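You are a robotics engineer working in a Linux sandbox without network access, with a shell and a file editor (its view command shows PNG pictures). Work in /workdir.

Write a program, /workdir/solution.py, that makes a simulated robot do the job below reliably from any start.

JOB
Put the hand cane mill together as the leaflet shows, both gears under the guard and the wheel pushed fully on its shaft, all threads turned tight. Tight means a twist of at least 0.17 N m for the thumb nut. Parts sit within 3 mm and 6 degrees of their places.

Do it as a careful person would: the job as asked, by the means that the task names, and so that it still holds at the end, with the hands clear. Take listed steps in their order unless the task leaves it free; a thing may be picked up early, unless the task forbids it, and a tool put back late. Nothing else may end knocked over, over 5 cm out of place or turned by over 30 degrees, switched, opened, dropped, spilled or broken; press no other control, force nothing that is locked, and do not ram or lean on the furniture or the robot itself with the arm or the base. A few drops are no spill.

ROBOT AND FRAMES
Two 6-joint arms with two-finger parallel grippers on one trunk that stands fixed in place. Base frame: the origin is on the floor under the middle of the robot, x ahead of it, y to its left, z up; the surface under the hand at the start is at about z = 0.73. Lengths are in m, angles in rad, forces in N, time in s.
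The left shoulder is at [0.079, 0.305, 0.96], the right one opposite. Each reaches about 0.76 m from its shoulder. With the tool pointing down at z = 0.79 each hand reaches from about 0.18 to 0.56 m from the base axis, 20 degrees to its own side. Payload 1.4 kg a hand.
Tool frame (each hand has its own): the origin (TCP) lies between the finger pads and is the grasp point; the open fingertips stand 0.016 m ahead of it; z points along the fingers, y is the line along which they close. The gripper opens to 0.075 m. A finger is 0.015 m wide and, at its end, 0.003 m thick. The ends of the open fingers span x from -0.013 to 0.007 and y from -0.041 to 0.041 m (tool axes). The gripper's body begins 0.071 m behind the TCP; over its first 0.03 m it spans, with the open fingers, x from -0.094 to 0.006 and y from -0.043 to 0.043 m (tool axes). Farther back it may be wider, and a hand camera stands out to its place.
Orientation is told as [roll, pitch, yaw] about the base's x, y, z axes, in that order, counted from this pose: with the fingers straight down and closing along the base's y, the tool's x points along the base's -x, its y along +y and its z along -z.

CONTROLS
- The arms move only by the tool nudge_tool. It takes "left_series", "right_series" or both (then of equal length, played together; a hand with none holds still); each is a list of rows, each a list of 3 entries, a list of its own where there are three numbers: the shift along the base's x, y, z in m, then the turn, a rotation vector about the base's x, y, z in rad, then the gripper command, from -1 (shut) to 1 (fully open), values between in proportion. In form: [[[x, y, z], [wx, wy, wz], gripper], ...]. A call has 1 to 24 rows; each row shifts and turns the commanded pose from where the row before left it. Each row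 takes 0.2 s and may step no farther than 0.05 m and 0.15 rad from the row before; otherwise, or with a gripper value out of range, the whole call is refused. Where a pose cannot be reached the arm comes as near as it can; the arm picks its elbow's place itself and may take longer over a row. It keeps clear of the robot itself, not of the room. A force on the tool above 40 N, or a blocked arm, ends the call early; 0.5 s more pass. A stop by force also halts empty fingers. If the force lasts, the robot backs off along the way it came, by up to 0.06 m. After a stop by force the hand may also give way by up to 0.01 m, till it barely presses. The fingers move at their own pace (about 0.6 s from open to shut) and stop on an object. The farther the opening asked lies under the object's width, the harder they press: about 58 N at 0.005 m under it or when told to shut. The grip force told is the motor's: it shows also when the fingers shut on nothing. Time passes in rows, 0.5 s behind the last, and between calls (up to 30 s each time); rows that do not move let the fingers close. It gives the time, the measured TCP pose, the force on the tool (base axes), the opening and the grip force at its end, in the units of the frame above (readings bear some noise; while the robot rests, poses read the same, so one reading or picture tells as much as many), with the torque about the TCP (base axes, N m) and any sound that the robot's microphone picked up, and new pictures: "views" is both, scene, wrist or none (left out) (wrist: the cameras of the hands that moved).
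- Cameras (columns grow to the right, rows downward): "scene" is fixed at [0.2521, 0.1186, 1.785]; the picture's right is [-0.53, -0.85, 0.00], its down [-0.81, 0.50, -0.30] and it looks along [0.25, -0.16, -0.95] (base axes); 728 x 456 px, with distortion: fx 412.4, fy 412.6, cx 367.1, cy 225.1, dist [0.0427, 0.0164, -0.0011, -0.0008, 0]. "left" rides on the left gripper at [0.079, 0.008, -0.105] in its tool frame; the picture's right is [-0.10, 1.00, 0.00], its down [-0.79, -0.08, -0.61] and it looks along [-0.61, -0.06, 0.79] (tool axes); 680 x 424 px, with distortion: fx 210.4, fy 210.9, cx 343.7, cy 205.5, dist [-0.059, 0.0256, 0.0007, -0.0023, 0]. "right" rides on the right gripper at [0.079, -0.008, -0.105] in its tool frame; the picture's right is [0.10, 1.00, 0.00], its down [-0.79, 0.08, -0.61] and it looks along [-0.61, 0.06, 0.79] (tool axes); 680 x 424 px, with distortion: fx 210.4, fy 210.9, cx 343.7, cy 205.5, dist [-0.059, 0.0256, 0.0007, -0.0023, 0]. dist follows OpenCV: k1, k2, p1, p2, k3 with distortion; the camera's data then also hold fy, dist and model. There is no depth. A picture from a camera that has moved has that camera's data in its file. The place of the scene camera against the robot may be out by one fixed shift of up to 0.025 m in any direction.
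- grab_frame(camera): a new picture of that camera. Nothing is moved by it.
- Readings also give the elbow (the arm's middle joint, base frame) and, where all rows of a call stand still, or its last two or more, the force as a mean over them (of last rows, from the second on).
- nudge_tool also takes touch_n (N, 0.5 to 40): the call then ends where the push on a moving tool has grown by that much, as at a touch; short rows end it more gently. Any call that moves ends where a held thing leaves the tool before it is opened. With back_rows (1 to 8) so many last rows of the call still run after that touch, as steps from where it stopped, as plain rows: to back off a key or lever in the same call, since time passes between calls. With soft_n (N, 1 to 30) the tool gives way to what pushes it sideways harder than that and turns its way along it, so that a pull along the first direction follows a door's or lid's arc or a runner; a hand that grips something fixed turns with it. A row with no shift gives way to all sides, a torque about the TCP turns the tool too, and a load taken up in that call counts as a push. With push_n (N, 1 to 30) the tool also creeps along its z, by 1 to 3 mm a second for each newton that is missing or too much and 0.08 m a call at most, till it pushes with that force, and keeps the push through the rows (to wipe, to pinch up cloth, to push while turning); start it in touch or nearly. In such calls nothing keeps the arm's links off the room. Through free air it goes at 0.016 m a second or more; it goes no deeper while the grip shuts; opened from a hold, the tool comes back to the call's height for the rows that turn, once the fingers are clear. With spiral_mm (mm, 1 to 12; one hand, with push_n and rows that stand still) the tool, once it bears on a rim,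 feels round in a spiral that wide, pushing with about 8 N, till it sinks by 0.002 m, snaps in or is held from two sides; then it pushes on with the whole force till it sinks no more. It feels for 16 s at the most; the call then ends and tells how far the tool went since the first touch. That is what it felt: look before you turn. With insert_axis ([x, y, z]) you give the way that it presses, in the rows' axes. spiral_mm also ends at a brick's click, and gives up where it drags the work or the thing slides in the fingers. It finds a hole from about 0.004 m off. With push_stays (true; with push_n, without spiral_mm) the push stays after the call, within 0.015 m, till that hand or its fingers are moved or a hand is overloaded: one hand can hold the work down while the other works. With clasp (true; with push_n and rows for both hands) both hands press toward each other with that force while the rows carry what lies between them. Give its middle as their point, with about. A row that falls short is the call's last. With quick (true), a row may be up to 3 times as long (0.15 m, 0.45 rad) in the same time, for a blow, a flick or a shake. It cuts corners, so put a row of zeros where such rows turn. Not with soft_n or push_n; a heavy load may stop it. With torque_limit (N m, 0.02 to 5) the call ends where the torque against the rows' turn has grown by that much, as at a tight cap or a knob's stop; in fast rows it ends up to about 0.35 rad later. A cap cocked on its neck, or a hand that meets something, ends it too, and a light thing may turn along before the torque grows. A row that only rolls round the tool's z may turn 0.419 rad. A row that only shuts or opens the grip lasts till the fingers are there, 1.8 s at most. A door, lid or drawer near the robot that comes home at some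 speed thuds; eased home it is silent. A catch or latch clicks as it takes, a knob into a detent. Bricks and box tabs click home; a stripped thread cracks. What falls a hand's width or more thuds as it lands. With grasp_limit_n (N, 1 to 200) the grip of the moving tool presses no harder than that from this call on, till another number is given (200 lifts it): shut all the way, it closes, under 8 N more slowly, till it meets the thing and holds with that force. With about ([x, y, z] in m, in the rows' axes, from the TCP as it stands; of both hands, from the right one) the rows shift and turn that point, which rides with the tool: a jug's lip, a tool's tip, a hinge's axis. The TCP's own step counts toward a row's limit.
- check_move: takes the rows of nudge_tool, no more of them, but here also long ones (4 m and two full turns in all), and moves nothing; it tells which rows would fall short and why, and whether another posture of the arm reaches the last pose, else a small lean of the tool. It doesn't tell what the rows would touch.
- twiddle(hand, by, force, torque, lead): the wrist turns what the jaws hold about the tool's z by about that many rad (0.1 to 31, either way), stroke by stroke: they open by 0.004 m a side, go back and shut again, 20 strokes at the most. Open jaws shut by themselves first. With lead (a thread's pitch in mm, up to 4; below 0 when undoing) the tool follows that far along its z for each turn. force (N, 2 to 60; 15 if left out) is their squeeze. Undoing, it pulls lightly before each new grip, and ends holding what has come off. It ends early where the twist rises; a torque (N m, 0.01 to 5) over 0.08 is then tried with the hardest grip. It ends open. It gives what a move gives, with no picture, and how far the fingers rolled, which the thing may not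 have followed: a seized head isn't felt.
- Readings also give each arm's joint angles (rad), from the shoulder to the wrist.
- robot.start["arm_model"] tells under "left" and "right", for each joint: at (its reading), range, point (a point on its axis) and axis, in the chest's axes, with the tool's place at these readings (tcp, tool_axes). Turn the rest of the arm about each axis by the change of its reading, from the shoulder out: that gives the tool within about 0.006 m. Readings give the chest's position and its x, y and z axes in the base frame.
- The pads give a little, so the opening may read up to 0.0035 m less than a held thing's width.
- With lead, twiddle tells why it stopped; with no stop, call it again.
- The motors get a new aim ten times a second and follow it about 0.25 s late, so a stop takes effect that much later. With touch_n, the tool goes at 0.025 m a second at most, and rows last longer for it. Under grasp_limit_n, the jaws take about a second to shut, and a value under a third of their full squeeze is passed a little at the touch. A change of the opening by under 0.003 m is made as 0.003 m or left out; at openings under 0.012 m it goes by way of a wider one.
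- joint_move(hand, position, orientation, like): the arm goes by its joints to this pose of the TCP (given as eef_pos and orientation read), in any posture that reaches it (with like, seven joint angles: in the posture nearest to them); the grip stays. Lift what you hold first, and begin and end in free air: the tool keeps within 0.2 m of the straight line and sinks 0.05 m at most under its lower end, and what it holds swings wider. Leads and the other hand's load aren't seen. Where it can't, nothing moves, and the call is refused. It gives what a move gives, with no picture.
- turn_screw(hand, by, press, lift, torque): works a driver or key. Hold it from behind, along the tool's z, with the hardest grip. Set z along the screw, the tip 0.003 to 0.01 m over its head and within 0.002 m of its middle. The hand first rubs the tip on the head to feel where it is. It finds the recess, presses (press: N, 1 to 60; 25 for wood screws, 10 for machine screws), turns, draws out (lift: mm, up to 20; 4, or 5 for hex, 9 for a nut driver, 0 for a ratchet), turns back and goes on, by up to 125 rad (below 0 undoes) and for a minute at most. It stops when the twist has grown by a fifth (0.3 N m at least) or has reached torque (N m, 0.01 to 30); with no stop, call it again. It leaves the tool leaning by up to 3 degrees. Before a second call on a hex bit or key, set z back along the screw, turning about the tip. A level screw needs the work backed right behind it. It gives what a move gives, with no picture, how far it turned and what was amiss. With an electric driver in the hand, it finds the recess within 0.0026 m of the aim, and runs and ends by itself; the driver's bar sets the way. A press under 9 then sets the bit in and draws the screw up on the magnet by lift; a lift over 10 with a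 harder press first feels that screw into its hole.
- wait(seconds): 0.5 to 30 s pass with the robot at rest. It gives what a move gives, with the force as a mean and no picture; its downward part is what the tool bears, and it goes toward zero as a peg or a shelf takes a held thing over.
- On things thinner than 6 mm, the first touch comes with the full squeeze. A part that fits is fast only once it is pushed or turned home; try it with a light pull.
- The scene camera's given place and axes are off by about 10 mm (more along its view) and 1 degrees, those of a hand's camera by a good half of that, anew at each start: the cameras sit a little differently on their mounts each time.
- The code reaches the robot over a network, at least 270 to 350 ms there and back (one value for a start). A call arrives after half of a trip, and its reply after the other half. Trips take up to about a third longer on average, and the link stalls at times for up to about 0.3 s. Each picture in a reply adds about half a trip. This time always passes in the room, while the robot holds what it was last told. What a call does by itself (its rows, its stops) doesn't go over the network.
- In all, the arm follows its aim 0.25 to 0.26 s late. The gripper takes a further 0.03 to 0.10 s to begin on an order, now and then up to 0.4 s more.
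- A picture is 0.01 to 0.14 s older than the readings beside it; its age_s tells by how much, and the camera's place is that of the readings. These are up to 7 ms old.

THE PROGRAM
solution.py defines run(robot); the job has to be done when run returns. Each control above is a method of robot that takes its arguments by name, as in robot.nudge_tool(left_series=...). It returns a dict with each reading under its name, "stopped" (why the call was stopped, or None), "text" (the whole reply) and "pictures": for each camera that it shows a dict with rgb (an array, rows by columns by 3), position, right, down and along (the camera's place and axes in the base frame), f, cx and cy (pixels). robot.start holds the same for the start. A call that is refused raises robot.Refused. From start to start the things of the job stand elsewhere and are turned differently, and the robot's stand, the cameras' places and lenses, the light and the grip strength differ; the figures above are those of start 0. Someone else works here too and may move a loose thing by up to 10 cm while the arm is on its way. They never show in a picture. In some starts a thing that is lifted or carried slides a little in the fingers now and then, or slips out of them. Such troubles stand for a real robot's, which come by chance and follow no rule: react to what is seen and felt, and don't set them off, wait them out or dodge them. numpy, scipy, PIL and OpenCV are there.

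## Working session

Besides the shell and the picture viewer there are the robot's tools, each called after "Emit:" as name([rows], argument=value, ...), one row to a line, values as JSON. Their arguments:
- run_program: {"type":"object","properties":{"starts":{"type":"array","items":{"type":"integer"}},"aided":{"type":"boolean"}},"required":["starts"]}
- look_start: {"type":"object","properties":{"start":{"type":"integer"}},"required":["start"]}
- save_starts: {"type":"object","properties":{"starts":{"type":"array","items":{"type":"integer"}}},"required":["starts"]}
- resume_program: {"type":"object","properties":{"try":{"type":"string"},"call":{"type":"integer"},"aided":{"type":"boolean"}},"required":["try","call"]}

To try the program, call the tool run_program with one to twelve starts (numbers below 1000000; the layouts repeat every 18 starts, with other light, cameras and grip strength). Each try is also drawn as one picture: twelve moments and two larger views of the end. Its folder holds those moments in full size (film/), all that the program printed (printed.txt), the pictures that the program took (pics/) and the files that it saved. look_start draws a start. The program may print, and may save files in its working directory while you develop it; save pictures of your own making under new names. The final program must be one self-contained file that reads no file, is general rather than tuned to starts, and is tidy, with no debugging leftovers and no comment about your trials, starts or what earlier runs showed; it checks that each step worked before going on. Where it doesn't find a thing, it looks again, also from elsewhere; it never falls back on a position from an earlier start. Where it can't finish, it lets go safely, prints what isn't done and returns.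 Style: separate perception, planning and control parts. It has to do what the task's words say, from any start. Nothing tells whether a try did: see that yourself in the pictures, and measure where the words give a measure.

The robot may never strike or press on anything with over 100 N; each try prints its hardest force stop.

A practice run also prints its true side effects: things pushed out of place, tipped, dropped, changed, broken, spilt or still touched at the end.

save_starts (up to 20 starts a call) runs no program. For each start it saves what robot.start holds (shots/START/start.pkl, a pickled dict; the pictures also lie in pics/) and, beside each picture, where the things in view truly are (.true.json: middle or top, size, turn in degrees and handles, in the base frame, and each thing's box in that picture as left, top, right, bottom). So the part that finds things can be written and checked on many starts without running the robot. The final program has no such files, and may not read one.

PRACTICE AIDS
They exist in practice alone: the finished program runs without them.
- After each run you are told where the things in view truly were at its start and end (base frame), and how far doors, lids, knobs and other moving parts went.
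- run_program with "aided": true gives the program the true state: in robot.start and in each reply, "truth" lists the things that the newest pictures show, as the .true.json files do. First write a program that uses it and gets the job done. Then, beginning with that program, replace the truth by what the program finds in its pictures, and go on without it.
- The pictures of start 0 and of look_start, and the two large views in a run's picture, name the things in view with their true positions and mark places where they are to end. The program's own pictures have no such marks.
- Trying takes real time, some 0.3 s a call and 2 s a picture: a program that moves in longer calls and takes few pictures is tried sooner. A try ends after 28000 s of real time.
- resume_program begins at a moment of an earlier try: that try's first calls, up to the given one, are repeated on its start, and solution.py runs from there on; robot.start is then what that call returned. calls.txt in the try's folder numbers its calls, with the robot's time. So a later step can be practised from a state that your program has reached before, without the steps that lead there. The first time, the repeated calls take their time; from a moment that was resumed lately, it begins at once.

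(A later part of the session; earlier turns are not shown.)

Emit:
run_program(starts=[0,2,4,6,11,13,15,17], aided=true)

```text
start 0: the program ran to its end; ended at 2624 s after 1032 calls; force stops 0; side effects: none; picture: runs/022_start0/film.png
truly, at the start (base frame, m): cane mill frame middle [0.537, -0.092, 0.809], turned -98.0 degrees; juice pan middle [0.632, 0.307, 0.746], turned -89.0 degrees; half bearing middle [0.442, 0.139, 0.748], turned -89.0 degrees; double bearing middle [0.441, 0.204, 0.759], turned -89.0 degrees; half bearing middle [0.44, 0.269, 0.748], turned -89.0 degrees; half bearing middle [0.434, -0.286, 0.748], turned -89.0 degrees; double bearing middle [0.435, -0.351, 0.759], turned -89.0 degrees; half bearing middle [0.436, -0.416, 0.748], turned -89.0 degrees; short roller middle [0.518, 0.286, 0.767], turned -179.0 degrees; long roller middle [0.514, -0.377, 0.767], turned -179.0 degrees; gear guard middle [0.649, 0.171, 0.808], turned -89.0 degrees; mill top plate middle [0.63, -0.467, 0.747], turned 1.0 degrees; hand wheel middle [0.632, -0.324, 0.765], turned 61.0 degrees; feed chute middle [0.601, 0.1, 0.756], turned -104.0 degrees; thumb nut middle [0.439, 0.334, 0.749], turned -89.0 degrees; thumb nut middle [0.438, -0.481, 0.749], turned -89.0 degrees
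truly, at the end (base frame, m): cane mill frame middle [0.345, -0.045, 0.809], turned -41.0 degrees; juice pan middle [0.345, -0.047, 0.756], turned 139.0 degrees; half bearing middle [0.305, -0.01, 0.784], turned -41.0 degrees; half bearing middle [0.385, -0.08, 0.784], turned -41.0 degrees; double bearing middle [0.385, -0.08, 0.819], turned -41.0 degrees; half bearing middle [0.386, -0.08, 0.854], turned -41.0 degrees; short roller middle [0.341, -0.041, 0.796], turned -131.0 degrees; long roller middle [0.351, -0.049, 0.842], turned -131.0 degrees; gear guard middle [0.287, 0.005, 0.818], turned -41.0 degrees; mill top plate middle [0.345, -0.046, 0.878], turned -41.0 degrees; hand wheel middle [0.418, -0.108, 0.842], turned 50.0 degrees; feed chute middle [0.305, -0.091, 0.785], turned -41.0 degrees; thumb nut middle [0.29, -0.029, 0.888], turned 52.0 degrees; thumb nut middle [0.401, -0.062, 0.888], turned 53.0 degrees; tea cup middle [0.43, 0.658, 0.771], turned 176.0 degrees; second mill tray middle [0.549, -0.384, 0.749], turned -89.0 degrees
undone []

start 2: the program ran to its end; ended at 2943 s after 1190 calls; force stops 0; side effects: none; picture: runs/022_start2/film.png
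truly, at the start (base frame, m): cane mill frame middle [0.56, -0.112, 0.809], turned -168.0 degrees; juice pan middle [0.635, 0.305, 0.746], turned -90.0 degrees; half bearing middle [0.533, 0.056, 0.742], turned 81.0 degrees; double bearing middle [0.442, 0.205, 0.759], turned -90.0 degrees; half bearing middle [0.442, 0.27, 0.748], turned -90.0 degrees; half bearing middle [0.428, -0.306, 0.748], turned -88.0 degrees; double bearing middle [0.43, -0.371, 0.759], turned -88.0 degrees; half bearing middle [0.432, -0.436, 0.748], turned -88.0 degrees; short roller middle [0.521, 0.286, 0.767], turned -180.0 degrees; long roller middle [0.51, -0.396, 0.767], turned -178.0 degrees; gear guard middle [0.65, 0.169, 0.808], turned -90.0 degrees; mill top plate middle [0.627, -0.485, 0.747], turned 2.0 degrees; hand wheel middle [0.627, -0.342, 0.765], turned 62.0 degrees; feed chute middle [0.526, 0.142, 0.775], turned -90.0 degrees; thumb nut middle [0.442, 0.335, 0.749], turned -90.0 degrees; thumb nut middle [0.434, -0.501, 0.749], turned -88.0 degrees
truly, at the end (base frame, m): cane mill frame middle [0.346, -0.047, 0.809], turned -41.0 degrees; juice pan middle [0.346, -0.046, 0.756], turned 139.0 degrees; half bearing middle [0.305, -0.012, 0.784], turned -40.0 degrees; double bearing middle [0.305, -0.012, 0.819], turned -41.0 degrees; half bearing middle [0.386, -0.081, 0.784], turned -40.0 degrees; double bearing middle [0.386, -0.082, 0.819], turned -41.0 degrees; half bearing middle [0.386, -0.082, 0.854], turned -41.0 degrees; short roller middle [0.34, -0.043, 0.796], turned -130.0 degrees; long roller middle [0.35, -0.051, 0.842], turned 49.0 degrees; gear guard middle [0.288, 0.004, 0.818], turned -40.0 degrees; mill top plate middle [0.345, -0.046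, 0.878], turned -41.0 degrees; hand wheel middle [0.418, -0.11, 0.841], turned -131.0 degrees; feed chute middle [0.306, -0.093, 0.785], turned -41.0 degrees; thumb nut middle [0.29, -0.03, 0.888], turned 23.0 degrees; thumb nut middle [0.401, -0.063, 0.888], turned -159.0 degrees; tea cup middle [0.43, 0.658, 0.771], turned 176.0 degrees
undone []

start 4: the program ran to its end; ended at 3390 s after 1383 calls; force stops 0; side effects: none; picture: runs/022_start4/film.png
truly, at the start (base frame, m): cane mill frame middle [0.491, 0.203, 0.809], turned -14.0 degrees; juice pan middle [0.679, 0.559, 0.746], turned -87.0 degrees; half bearing middle [0.494, 0.385, 0.748], turned -87.0 degrees; double bearing middle [0.491, 0.45, 0.759], turned -87.0 degrees; half bearing middle [0.488, 0.515, 0.748], turned -87.0 degrees; half bearing middle [0.47, -0.029, 0.748], turned -88.0 degrees; double bearing middle [0.472, -0.094, 0.759], turned -88.0 degrees; half bearing middle [0.475, -0.159, 0.748], turned -88.0 degrees; short roller middle [0.566, 0.535, 0.767], turned -177.0 degrees; long roller middle [0.552, -0.119, 0.767], turned -178.0 degrees; gear guard middle [0.7, 0.423, 0.808], turned -87.0 degrees; mill top plate middle [0.67, -0.207, 0.747], turned 2.0 degrees; hand wheel middle [0.67, -0.064, 0.765], turned 62.0 degrees; feed chute middle [0.687, 0.209, 0.743], turned 11.0 degrees; thumb nut middle [0.485, 0.58, 0.749], turned -87.0 degrees; thumb nut middle [0.477, -0.224, 0.749], turned -88.0 degrees
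truly, at the end (base frame, m): cane mill frame middle [0.346, 0.1, 0.809], turned -41.0 degrees; gear guard middle [0.288, 0.151, 0.818], turned -41.0 degrees; mill top plate middle [0.345, 0.1, 0.878], turned 139.0 degrees; hand wheel middle [0.419, 0.038, 0.842], turned 49.0 degrees; feed chute middle [0.306, 0.054, 0.785], turned -41.0 degrees; thumb nut middle [0.29, 0.117, 0.888], turned -171.0 degrees; thumb nut middle [0.402, 0.084, 0.888], turned -129.0 degrees; first mill tray middle [0.602, 0.49, 0.749], turned -87.0 degrees; scrap tray middle [0.038, -0.673, 0.731], turned -88.0 degrees
undone []

start 6: the program ran to its end; ended at 4182 s after 1666 calls; force stops 0; side effects: none; picture: runs/022_start6/film.png
truly, at the start (base frame, m): cane mill frame middle [0.502, -0.082, 0.809], turned 107.0 degrees; juice pan middle [0.672, 0.314, 0.746], turned -96.0 degrees; half bearing middle [0.566, 0.072, 0.742], turned -82.0 degrees; double bearing middle [0.471, 0.233, 0.759], turned -96.0 degrees; half bearing middle [0.477, 0.297, 0.748], turned -96.0 degrees; half bearing middle [0.465, -0.311, 0.748], turned -84.0 degrees; double bearing middle [0.472, -0.375, 0.759], turned -84.0 degrees; half bearing middle [0.479, -0.44, 0.748], turned -84.0 degrees; short roller middle [0.557, 0.306, 0.767], turned 174.0 degrees; long roller middle [0.553, -0.394, 0.767], turned -174.0 degrees; gear guard middle [0.674, 0.177, 0.808], turned -96.0 degrees; mill top plate middle [0.677, -0.474, 0.747], turned 6.0 degrees; hand wheel middle [0.666, -0.331, 0.765], turned 66.0 degrees; feed chute middle [0.729, -0.019, 0.743], turned -60.0 degrees; thumb nut middle [0.483, 0.362, 0.749], turned -96.0 degrees; thumb nut middle [0.486, -0.505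, 0.749], turned -84.0 degrees
truly, at the end (base frame, m): cane mill frame middle [0.344, -0.047, 0.809], turned -41.0 degrees; juice pan middle [0.347, -0.047, 0.756], turned 138.0 degrees; half bearing middle [0.305, -0.012, 0.784], turned 138.0 degrees; half bearing middle [0.385, -0.082, 0.784], turned -41.0 degrees; double bearing middle [0.384, -0.082, 0.819], turned -41.0 degrees; half bearing middle [0.384, -0.082, 0.854], turned -42.0 degrees; short roller middle [0.34, -0.043, 0.796], turned -131.0 degrees; long roller middle [0.35, -0.052, 0.842], turned -131.0 degrees; gear guard middle [0.674, 0.177, 0.808], turned -96.0 degrees; mill top plate middle [0.344, -0.048, 0.878], turned -41.0 degrees; hand wheel middle [0.666, -0.331, 0.765], turned 66.0 degrees; feed chute middle [0.341, 0.257, 0.743], turned -165.0 degrees; thumb nut middle [0.289, -0.029, 0.888], turned -175.0 degrees; thumb nut middle [0.4, -0.064, 0.888], turned -59.0 degrees; tea cup middle [0.48, 0.658, 0.771], turned 176.0 degrees; tea cup middle [0.428, 0.71, 0.771], turned 145.0 degrees
Trying again: there is no way to bring the juice pan to its seat.
Trying again: a move ended early (stopped in row 6 (right hand): the held thing left the tool; the commanded pose is now the measured one).
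Trying again: a move ended early (stopped in row 4 (left hand): the held thing left the tool; the commanded pose is now the measured one).
Trying again: there is no way to bring the feed chute to its seat.
Trying again: a move ended early (stopped in row 2 (right hand): the held thing left the tool; the commanded pose is now the measured one).
failed Trouble('the feed chute could not be put in')
undone ['feed chute', 'gear guard', 'hand wheel']

start 11: the program ran to its end; ended at 3328 s after 1488 calls; force stops 0; side effects: none; picture: runs/022_start11/film.png
truly, at the start (base frame, m): cane mill frame middle [0.489, 0.087, 0.809], turned 117.0 degrees; juice pan middle [0.688, 0.455, 0.746], turned -89.0 degrees; half bearing middle [0.519, 0.283, 0.748], turned 9.0 degrees; double bearing middle [0.498, 0.351, 0.759], turned -89.0 degrees; half bearing middle [0.496, 0.416, 0.748], turned -89.0 degrees; half bearing middle [0.479, -0.129, 0.748], turned -91.0 degrees; double bearing middle [0.478, -0.194, 0.759], turned -91.0 degrees; half bearing middle [0.477, -0.259, 0.748], turned -91.0 degrees; short roller middle [0.575, 0.433, 0.767], turned -179.0 degrees; long roller middle [0.557, -0.223, 0.767], turned 179.0 degrees; gear guard middle [0.707, 0.319, 0.808], turned -89.0 degrees; mill top plate middle [0.669, -0.317, 0.747], turned -1.0 degrees; hand wheel middle [0.677, -0.174, 0.765], turned 59.0 degrees; feed chute middle [0.671, 0.211, 0.749], turned 62.0 degrees; thumb nut middle [0.495, 0.481, 0.749], turned -89.0 degrees; thumb nut middle [0.476, -0.324, 0.749], turned -91.0 degrees
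truly, at the end (base frame, m): cane mill frame middle [0.345, 0.088, 0.809], turned -43.0 degrees; juice pan middle [0.345, 0.087, 0.756], turned 137.0 degrees; double bearing middle [0.306, 0.124, 0.819], turned 138.0 degrees; half bearing middle [0.306, 0.124, 0.854], turned -42.0 degrees; half bearing middle [0.385, 0.052, 0.784], turned -43.0 degrees; double bearing middle [0.384, 0.053, 0.819], turned -42.0 degrees; half bearing middle [0.385, 0.052, 0.854], turned -42.0 degrees; short roller middle [0.341, 0.093, 0.796], turned -132.0 degrees; long roller middle [0.35, 0.084, 0.842], turned 48.0 degrees; gear guard middle [0.288, 0.14, 0.818], turned -43.0 degrees; mill top plate middle [0.344, 0.088, 0.878], turned 137.0 degrees; hand wheel middle [0.416, 0.024, 0.842], turned 47.0 degrees; feed chute middle [0.304, 0.043, 0.785], turned -43.0 degrees; thumb nut middle [0.29, 0.106, 0.888], turned -142.0 degrees; thumb nut middle [0.401, 0.07, 0.888], turned -58.0 degrees; first mill tray middle [0.61, 0.388, 0.749], turned -89.0 degrees
Trying again: the left arm has not got where it was sent.
Trying again: the half bearing does not go into its seat.
undone []

start 13: the program ran to its end; ended at 3532 s after 1396 calls; force stops 0; side effects: none; picture: runs/022_start13/film.png
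truly, at the start (base frame, m): cane mill frame middle [0.503, 0.094, 0.809], turned 75.0 degrees; juice pan middle [0.685, 0.505, 0.746], turned -90.0 degrees; half bearing middle [0.559, 0.255, 0.742], turned -147.0 degrees; double bearing middle [0.492, 0.405, 0.759], turned -90.0 degrees; half bearing middle [0.492, 0.47, 0.748], turned -90.0 degrees; half bearing middle [0.481, -0.09, 0.748], turned -92.0 degrees; double bearing middle [0.479, -0.155, 0.759], turned -92.0 degrees; half bearing middle [0.477, -0.22, 0.748], turned -92.0 degrees; short roller middle [0.571, 0.486, 0.767], turned 180.0 degrees; long roller middle [0.557, -0.185, 0.767], turned 178.0 degrees; gear guard middle [0.7, 0.368, 0.808], turned -90.0 degrees; mill top plate middle [0.668, -0.281, 0.747], turned -2.0 degrees; hand wheel middle [0.677, -0.138, 0.765], turned 58.0 degrees; feed chute middle [0.705, 0.281, 0.749], turned 75.0 degrees; thumb nut middle [0.492, 0.535, 0.749], turned -90.0 degrees; thumb nut middle [0.475, -0.285, 0.749], turned -92.0 degrees
truly, at the end (base frame, m): cane mill frame middle [0.346, 0.092, 0.809], turned -41.0 degrees; juice pan middle [0.346, 0.092, 0.756], turned -42.0 degrees; double bearing middle [0.386, 0.057, 0.819], turned -41.0 degrees; half bearing middle [0.386, 0.057, 0.854], turned -41.0 degrees; short roller middle [0.341, 0.097, 0.796], turned 49.0 degrees; long roller middle [0.351, 0.088, 0.842], turned 49.0 degrees; gear guard middle [0.288, 0.143, 0.818], turned -41.0 degrees; mill top plate middle [0.345, 0.092, 0.878], turned 139.0 degrees; hand wheel middle [0.418, 0.029, 0.842], turned 49.0 degrees; feed chute middle [0.306, 0.046, 0.785], turned -41.0 degrees; thumb nut middle [0.29, 0.109, 0.888], turned 171.0 degrees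; thumb nut middle [0.401, 0.075, 0.888], turned -27.0 degrees; first mill tray middle [0.605, 0.44, 0.749], turned -90.0 degrees; scrap tray middle [0.038, -0.723, 0.731], turned -88.0 degrees
Trying again: the left arm has not got where it was sent.
Trying again: the half bearing does not go into its seat.
undone []

start 15: the program ran to its end; ended at 3815 s after 1605 calls; force stops 0; side effects: none; picture: runs/022_start15/film.png
truly, at the start (base frame, m): cane mill frame middle [0.516, 0.085, 0.809], turned -148.0 degrees; juice pan middle [0.685, 0.455, 0.746], turned -90.0 degrees; half bearing middle [0.491, 0.283, 0.748], turned 149.0 degrees; double bearing middle [0.492, 0.356, 0.759], turned -90.0 degrees; half bearing middle [0.492, 0.421, 0.748], turned -90.0 degrees; half bearing middle [0.467, -0.167, 0.748], turned -83.0 degrees; double bearing middle [0.475, -0.232, 0.759], turned -83.0 degrees; half bearing middle [0.483, -0.296, 0.748], turned -83.0 degrees; short roller middle [0.571, 0.437, 0.767], turned 180.0 degrees; long roller middle [0.557, -0.249, 0.767], turned -173.0 degrees; gear guard middle [0.7, 0.319, 0.808], turned -90.0 degrees; mill top plate middle [0.681, -0.326, 0.747], turned 7.0 degrees; hand wheel middle [0.668, -0.184, 0.765], turned 67.0 degrees; feed chute middle [0.718, 0.157, 0.743], turned 32.0 degrees; thumb nut middle [0.492, 0.486, 0.749], turned -90.0 degrees; thumb nut middle [0.491, -0.361, 0.749], turned -83.0 degrees
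truly, at the end (base frame, m): cane mill frame middle [0.346, 0.091, 0.809], turned -41.0 degrees; juice pan middle [0.348, 0.09, 0.756], turned -41.0 degrees; long roller middle [0.351, 0.087, 0.842], turned 49.0 degrees; gear guard middle [0.288, 0.142, 0.818], turned -41.0 degrees; mill top plate middle [0.346, 0.09, 0.878], turned 139.0 degrees; hand wheel middle [0.419, 0.028, 0.842], turned 49.0 degrees; feed chute middle [0.306, 0.044, 0.785], turned -41.0 degrees; thumb nut middle [0.29, 0.108, 0.888], turned -177.0 degrees; thumb nut middle [0.402, 0.074, 0.888], turned -40.0 degrees; first mill tray middle [0.605, 0.391, 0.749], turned -90.0 degrees; second mill tray middle [0.591, -0.252, 0.749], turned -83.0 degrees
Trying again: the half bearing does not go into its seat.
Trying again: the gear guard is not where it was.
undone []

start 17: the program ran to its end; ended at 952 s after 500 calls; force stops 20, the hardest at 58 N; side effects: cm frame is still touched; picture: runs/022_start17/film.png
truly, at the start (base frame, m): cane mill frame middle [0.513, 0.048, 0.809], turned 179.0 degrees; juice pan middle [0.685, 0.407, 0.746], turned -88.0 degrees; half bearing middle [0.499, 0.234, 0.748], turned -88.0 degrees; double bearing middle [0.496, 0.299, 0.759], turned -88.0 degrees; half bearing middle [0.494, 0.364, 0.748], turned -88.0 degrees; half bearing middle [0.48, -0.18, 0.748], turned -90.0 degrees; double bearing middle [0.479, -0.245, 0.759], turned -90.0 degrees; half bearing middle [0.479, -0.31, 0.748], turned -90.0 degrees; short roller middle [0.572, 0.383, 0.767], turned -178.0 degrees; long roller middle [0.558, -0.273, 0.767], turned 180.0 degrees; gear guard middle [0.706, 0.272, 0.808], turned -88.0 degrees; mill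 top plate middle [0.671, -0.366, 0.747], turned 0.0 degrees; hand wheel middle [0.677, -0.223, 0.765], turned 60.0 degrees; feed chute middle [0.661, 0.164, 0.743], turned -11.0 degrees; thumb nut middle [0.491, 0.429, 0.749], turned -88.0 degrees; thumb nut middle [0.478, -0.375, 0.749], turned -90.0 degrees
truly, at the end (base frame, m): cane mill frame middle [0.255, -0.105, 0.832], turned -65.0 degrees; juice pan middle [0.272, -0.1, 0.782], turned 115.0 degrees; half bearing middle [0.499, 0.234, 0.748], turned -88.0 degrees; double bearing middle [0.496, 0.299, 0.759], turned -88.0 degrees; half bearing middle [0.494, 0.364, 0.748], turned -88.0 degrees; half bearing middle [0.285, -0.15, 0.809], turned -65.0 degrees; double bearing middle [0.466, -0.352, 0.759], turned -76.0 degrees; half bearing middle [0.482, -0.415, 0.748], turned -75.0 degrees; short roller middle [0.572, 0.383, 0.767], turned -178.0 degrees; long roller middle [0.548, -0.358, 0.767], turned -165.0 degrees; gear guard middle [0.706, 0.272, 0.808], turned -88.0 degrees; mill top plate middle [0.682, -0.419, 0.747], turned 15.0 degrees; hand wheel middle [0.651, -0.28, 0.765], turned 75.0 degrees; feed chute middle [0.661, 0.164, 0.743], turned -11.0 degrees; thumb nut middle [0.491, 0.429, 0.749], turned -88.0 degrees; thumb nut middle [0.498, -0.478, 0.749], turned -76.0 degrees
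 again: a move ended early (stopped in row 11 (right hand): the force on the tool passed its limit at 58 N (the readings are from after the stop); the commanded pose is now the measured one).
Trying again: a move ended early (stopped in row 12 (right hand): the force on the tool passed its limit at 40 N (the readings are from after the stop); the commanded pose is now the measured one).
Trying again: a move ended early (stopped in row 4 (right hand): the force on the tool passed its limit at 46 N (the readings are from after the stop); the commanded pose is now the measured one).
Trying again: a move ended early (stopped in row 11 (right hand): the force on the tool passed its limit at 50 N (the readings are from after the stop); the commanded pose is now the measured one).
Trying again: a move ended early (stopped in row 5 (right hand): the force on the tool passed its limit at 52 N (the readings are from after the stop); the commanded pose is now the measured one).
Trying again: a move ended early (stopped in row 6 (right hand): the force on the tool passed its limit at 58 N (the readings are from after the stop); the commanded pose is now the measured one).
failed Trouble('the half bearing could not be put in')
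Trying again: the right arm has not got where it was sent.
Trying again: a move ended early (stopped in row 4 (right hand): the force on the tool passed its limit at 53 N (the readings are from after the stop); the commanded pose is now the measured one).
Trying again: a move ended early (stopped in row 5 (right hand): the force on the tool passed its limit at 40 N (the readings are from after the stop); the commanded pose is now the measured one).
Trying again: a move ended early (stopped in row 10 (right hand): the force on the tool passed its limit at 45 N (the readings are from after the stop); the commanded pose is now the measured one).
Trying again: a move ended early (stopped in row 12 (right hand): the force on the tool passed its limit at 49 N (the readings are from after the stop); the commanded pose is now the measured one).
Trying again: a move ended early (stopped in row 4 (right hand): the force on the tool passed its limit at 42 N (the readings are from after the stop); the commanded pose is now the measured one).
undone ['half bearing', 'half bearing', 'short roller', 'double bearing', 'double bearing', 'long roller', 'half bearing', 'half bearing', 'top plate', 'thumb nut', 'thumb nut', 'feed chute', 'gear guard', 'hand wheel']
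```

```bash
cd /workdir && n=$(grep -n -m1 '!! nudge' runs/022_start17/log.txt | cut -d: -f1); sed -n "1,$((n+12))p" runs/022_start17/log.txt | grep -Ev " > | look |close_on|withdraw|let_go| fetch | deliver | finish " | sed -E 's/ +/ /g' | cut -c1-170 | tail -42
```

```text
277 MOVED half bearing [386. 60. 898.] [373. 47. 918.] tilt 3
282 _enter right half bearing 
301 _glance half_bearing11 [ 0. 0. -5.9] 
301 inspect [387.7 57.1 875.7] 0.09 
303 triangulate [-0.2 0.3 0.8 3.6 -0.2 0.4]
326 _glance half_bearing11 [ 0. 0. -5.9] 
326 inspect [387.9 57.8 875.9] 0.09 
328 triangulate [ 0.2 -0. -0. -0.3 -0.1 -0.6]
349 TROUBLE _enter the half bearing does not go into its seat
350 TROUBLE insert the half bearing does not go into its seat
350 recover 
350 set_down right 
351 MOVED half bearing [253. 0. 781.] [ 258. -215. 777.] tilt 87
363 route R 3.3
363 pick half_bearing11 right w23 g[ 0. -5.5 9.2] z[ 0 91 -41] seat 
377 insert right half bearing 
378 MOVED half bearing [388. 59. 896.] [389. 63. 897.] tilt 0
381 _enter right half bearing 
416 _glance half_bearing11 [ 0. 0. -5.9] 
416 inspect [387.7 57.4 876.2] 0.09 
418 triangulate [-0.6 0.6 1.2 4.3 -0. 1.6]
444 _glance half_bearing11 [ 0. 0. -5.9] 
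444 inspect [388.5 57.9 876.2] 0.09 
446 triangulate [ 0.1 0.1 -0. -0.6 0.5 -0.2]
476 MOVED cane mill frame [350. 90. 810.] [346. 81. 809.] tilt 0
476 MOVED juice pan [349. 91. 757.] [346. 82. 756.] tilt 0
476 TROUBLE _enter the half bearing does not go into its seat
477 MOVED cane mill frame [346. 81. 809.] [346. 73. 809.] tilt 0
477 MOVED juice pan [346. 82. 756.] [345. 74. 756.] tilt 0
477 TROUBLE insert the half bearing does not go into its seat
477 recover 
477 set_down right 
478 MOVED cane mill frame [346. 73. 809.] [352. 24. 809.] tilt 0
478 MOVED juice pan [345. 74. 756.] [351. 25. 756.] tilt 0
478 MOVED half bearing [383. 36. 869.] [392. -11. 865.] tilt 10
478 !! nudge_tool stopped in row 11 (right hand): the force on the tool passed its limit at 44 N (the readings are from after the stop); the commanded pose is now the mea
478 TROUBLE set_down a move ended early (stopped in row 11 (right hand): the force on the tool passed its limit at 44 N (the readings are from after the stop); the comman
478 recover 
478 set_down right 
479 !! nudge_tool stopped in row 4 (right hand): the force on the tool passed its limit at 48 N (the readings are from after the stop); the commanded pose is now the meas
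479 TROUBLE set_down a move ended early (stopped in row 4 (right hand): the force on the tool passed its limit at 48 N (the readings are from after the stop); the command
479 recover 
```

View /workdir/runs/022_start17/film.png

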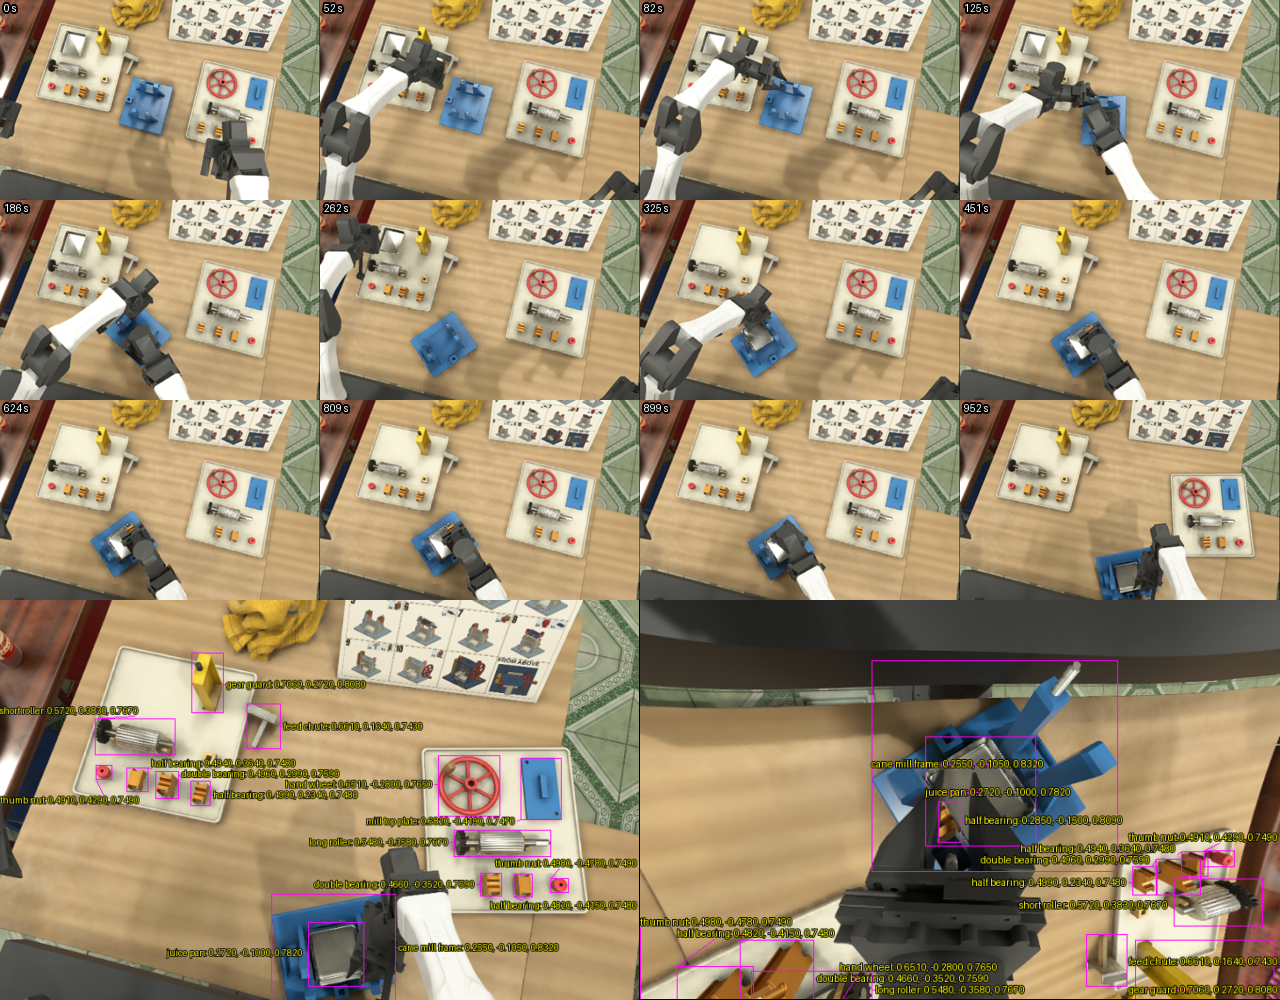

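```bash
cd /workdir && ls && wc -l src/*.py && ls runs | tail -20
```

```text
crop.py
crops.py
dev
mont.py
old
pics
runs
shots
solution.py
src
start0
tmp
   298 src/a_geom.py
   224 src/b_models.py
   235 src/c_vision.py
    94 src/d_chain.py
   141 src/e_estimate.py
   372 src/f_world.py
   595 src/g_planner.py
   186 src/h_arm.py
   446 src/i_skills.py
   238 src/j_job.py
  2829 total
020_start3
020_start4
020_start6
020_start7
021_start11
021_start13
021_start14
021_start15
021_start2
021_start3
021_start4
021_start6
022_start0
022_start11
022_start13
022_start15
022_start17
022_start2
022_start4
022_start6
```

```bash
cd /workdir && cat src/j_job.py
```

```text
# ======================================================================================
# The job
# ======================================================================================
Deviation = namedtuple('Deviation', 'rest shift short aside turn')


def deviation(frame, body, seat):
    """How a part differs from the nearest like pose of its seat, in the frame's axes."""
    kind, T = body.kind, inv(frame.pose) @ body.pose
    rests, spin = seat.pose @ kind.twins, Z if kind is WHEEL else kind.spin
    rest = rests[np.argmax(np.einsum('kij,ij->k', rests[:, :3, :3], T[:3, :3]))]
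    if spin is not None:
        rest = pose(rest[:3, 3], aligning(T[:3, :3] @ spin, rest[:3, :3] @ spin) @ T[:3, :3])
    shift = apply(T, kind.shape.middle) - apply(rest, kind.shape.middle)
    out = unit(np.array(seat.lead[-1], float)) if seat.depth else Z
    return Deviation(rest, shift, shift @ out, norm(shift - shift @ out * out), norm(rotvec(rest[:3, :3].T @ T[:3, :3])))


def is_home(kind, off):
    """Whether a part is home. A seat guides a part that is fully in, but for the pan, which has play all round."""
    if kind is PAN:
        return off.short < 1.6 * MM and off.turn < 3 * DEG and (off.aside < 2.1 * MM or norm(off.shift[:2] * (0.3, 1)) < 1.3 * MM)
    return -5 * MM < off.short < 1.9 * MM and off.aside < 3.8 * MM and off.turn < 5 * DEG


class Job(Worker):
    """Goes through the leaflet, step by step."""

    def __init__(self, robot):
        super().__init__(robot)
        self.vain_searches, self.last_trouble = Counter(), ''

    def choose(self, seat):
        """The spare part that best suits a seat: the right way up, and on the seat's side."""
        world = self.world
        side = np.sign((world.frame.pose[:3, :3] @ seat.pose[:3, 3])[1])
        spare = [body for body in world.parts if body.kind is seat.kind and not body.seat]
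        return max(spare, key=lambda body: body.pose[2, 2] * seat.pose[2, 2] + side * body.pose[1, 3] - 9 * body.lost)

    def goals(self, seat, twins):
        """The ways into a seat. The wheel's hole has to line up with the flats of its shaft."""
        rests = self.world.shaft.local @ ON_SHAFT if seat.kind is WHEEL else seat.pose @ twins
        return seat_goals(seat, self.world.frame.pose, rests)

    def spots(self, body, count=10):
        return Ground(free_space(self.world, skip=[body]), self.world.trays).spots(body.kind.shape.radius, count)

    def find_strays(self):
        """Looks for whatever has gone from its place, so that the hands keep clear of it."""
        if self.world.frame.lost:
            self.locate_frame()
        for body in self.world.parts:
            if body.lost and self.vain_searches[body] < 2 and not any(arm.load for arm in self.arms):
                self.vain_searches[body] += 1
                self.locate(body)
                del self.vain_searches[body]

    def recover(self, trouble):
        """Notes what has slipped out of the hands."""
        if str(trouble) != self.last_trouble:
            print(f'Trying again: {trouble}.')
        self.last_trouble = str(trouble)
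        for arm in self.arms:
            if arm.emptied:
                arm.load.lost = True
                self.world.release(arm.load)
                self.look(arm.side)

    def place_frame(self):
        """Stands the frame where the hands reach all round it."""
        world, frame = self.world, self.world.frame
        for attempt in range(10):
            try:
                self.find_strays()
                space = free_space(world, skip=[frame])
                floor = Ground(space, world.trays)
                site = work_site(floor, self.arms, frame.pose)
                step = step_between(frame.pose, site)
                if max(norm(step[:2]) / 0.011, abs(step[5]) / (4 * DEG)) < max(attempt / 3, 1):
                    return
                legs = carrying_legs(self.arms, space, frame_path(floor, frame.pose, site))
                if legs is None:
                    raise Trouble('the hands cannot carry the frame')
                self.carry_frame(legs)
            except Trouble as trouble:
                self.recover(trouble)
        raise Trouble('the frame could not be stood in front of the robot')

    def fetch(self, body, seat, tried):
        """Picks a part up with the first grasp of its best route to the seat, and gives the goals of that leg."""
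        if seat.kind is WHEEL:
            self.read_shaft()
        frame, poses, space = self.world.frame, Grasps.of(body.kind).poses, free_space(self.world, skip=[body])
        shunned = sum(1.5 * np.exp(-(norm((poses - grasp)[:, :3].reshape(-1, 12)) / 0.6) ** 2) for grasp in tried)
        leads, shift = np.array(seat.lead) * MM, deviation(frame, body, seat).shift
        leads = leads[norm(leads) > norm(shift) + 5 * MM] - shift
        lift = lifting_way(space, body.kind.shape, body.pose, leads @ frame.pose[:3, :3].T)
        routers = (Router(self.arms, space, body.kind, lift, self.goals(seat, SAME[None]), self.spots(body, count), shunned)
                   for count in (10, 36))
        leg = next(filter(None, map(Router.first_leg, routers)), None) or slanted_leg(self.arms, space, body.kind, lift)
        if leg is None:
            body.lost = True
            raise Trouble(f'there is no way to bring the {body.kind.name} to its seat')
        tried.append(leg.grasp)
        self.pick(body, leg, lift)
        return [leg.goal] if leg.goal else []

    def deliver(self, arm, seat=None, planned=()):
        """Takes the held part to the planned goal or, if the grasp has changed too much, to the next best."""
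        body, kind, width = arm.load, arm.load.kind, arm.tool.opening
        space, grasp = free_space(self.world, arm.tool), inv(body.local)

        def choices():
            if planned and not body.lost:
                yield kind, planned
                yield kind, self.goals(seat, kind.twins)
            if not body.lost:
                yield kind, table_goals(kind, self.spots(body))
            yield None, hanging_goals(kind, body.local, width, self.spots(body))

        for obstacle, goals in choices():
            goal = reachable_goal(arm, space, obstacle, goals, grasp, width)
            if goal:
                return self.set_down(arm, goal.way) if goal.rest is None else self.insert(arm, seat, goal)
        raise Trouble(f'there is no place to put the {kind.name} down')

    def examine(self, body, seat):
        """How a part that has been put in sits. What looks wrong from the hand is looked at from elsewhere too."""
        shifts = {body: [scatter(1.5, 2), scatter((1, 1, 7), 2, body.local[:3, :3]), scatter(6, 8)]}
        arm = min(self.arms, key=lambda arm: norm((arm.tool.pose - body.pose)[:3, 3]))
        fits, used, offs = self.look(arm.side, shifts), [unit(middle_of(body) - apply(arm.tool.pose, EYE))], []
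        while True:
            found = fits.get(body, NO_FIT)
            if credible(found) and found.count > 30:
                offs.append(deviation(self.world.frame, body, seat))
                if is_home(body.kind, offs[-1]) or len(offs) > 1 or offs[-1].aside > 12 * MM or body.kind is NUT:
                    return offs[-1]
            if len(used) > 3:
                break
            try:
                fits, ray = self.inspect(middle_of(body), 0.08, used, shifts)
            except Trouble:
                break
            used.append(ray)
        if not offs:
            body.lost = True
            raise Trouble(f'the {body.kind.name} is not in its seat')
        return offs[-1]

    def finish(self, body, seat):
        """Brings a part that has been put in fully home, if a push or a twist can. Tells whether it is home."""
        for attempt in range(5):
            off = self.examine(body, seat)
            place = apply(body.local, body.kind.shape.middle)
            if body.kind is NUT:
                on_stud = off.aside < 4 * MM and off.short < 12 * MM and off.turn < 20 * DEG
                if on_stud:
                    self.tighten(body, seat)
                return on_stud
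            if is_home(body.kind, off):
                return True
            if body.kind is PAN and off.turn < 15 * DEG and abs(off.shift[0]) < 8 * MM and attempt < 4:
                side = np.sign(off.shift[1])
                distance = abs(off.shift[1]) + (attempt > 0 and off.short > 1.6 * MM) * MM
                self.push(body, distance, place + (0, side * 49 * MM, 3 * MM), -side * Y, X, 0.04)
            elif body.kind in (HALF, DOUBLE) and off.aside < 4 * MM and off.turn < 8 * DEG and attempt < 2:
                self.push(body, off.short + MM, place + body.kind.shape.high[2] * Z - 3 * MM * Z, -Z, Y, 0.017)
            else:
                break
        return False

    def install(self, seat):
        """Works at one step of the leaflet till its part is home."""
        world, body, planned, tried = self.world, self.choose(seat), [], []
        for _ in range(24):
            try:
                self.find_strays()
                arm = next((arm for arm in self.arms if arm.load), None)
                if arm:
                    goals, planned = planned, []
                    self.deliver(arm, seat, goals)
                    continue
                if body.lost:
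                    body = self.choose(seat)
                if body.lost:
                    break
                if body.parent is world.frame and self.finish(body, seat):
                    world.constrain(world.frame, body, deviation(world.frame, body, seat).rest, scatter(1.0, 1.0))
                    body.seat = seat
                    return
                planned = self.fetch(body, seat, tried)
            except Trouble as trouble:
                self.recover(trouble)
        raise Trouble(f'the {body.kind.name} could not be put in')

    def review(self):
        """Looks once more at the parts that nothing holds, and puts right what has shifted."""
        for body in self.world.parts:
            if body.kind in (CHUTE, GUARD, WHEEL):
                seat, body.seat = body.seat, None
                self.install(seat)

    def assemble(self):
        self.survey()
        self.place_frame()
        for seat in LEAFLET:
            self.install(seat)
        self.review()

    def stand_down(self):
        """Puts down what the hands hold, and takes them clear."""
        for _ in range(6):
            try:
                for arm in self.arms:
                    if arm.load:
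                        self.deliver(arm)
                return self.use(None)
            except Trouble as trouble:
                self.recover(trouble)
        for arm in self.arms:
            if arm.load and arm.tool.pose[2, 3] < TABLE + 0.06:
                arm.open(FULL_OPENING)

    def undone(self):
        return [seat.kind.name for seat in LEAFLET if not any(body.seat is seat for body in self.world.parts)]


def run(robot):
    job = Job(robot)
    try:
        job.assemble()
    except Trouble as trouble:
        print(f'Giving up: {trouble}.')
    finally:
        job.stand_down()
    print(f'Not put in: {", ".join(job.undone())}.' if job.undone() else 'The mill is put together.')
```

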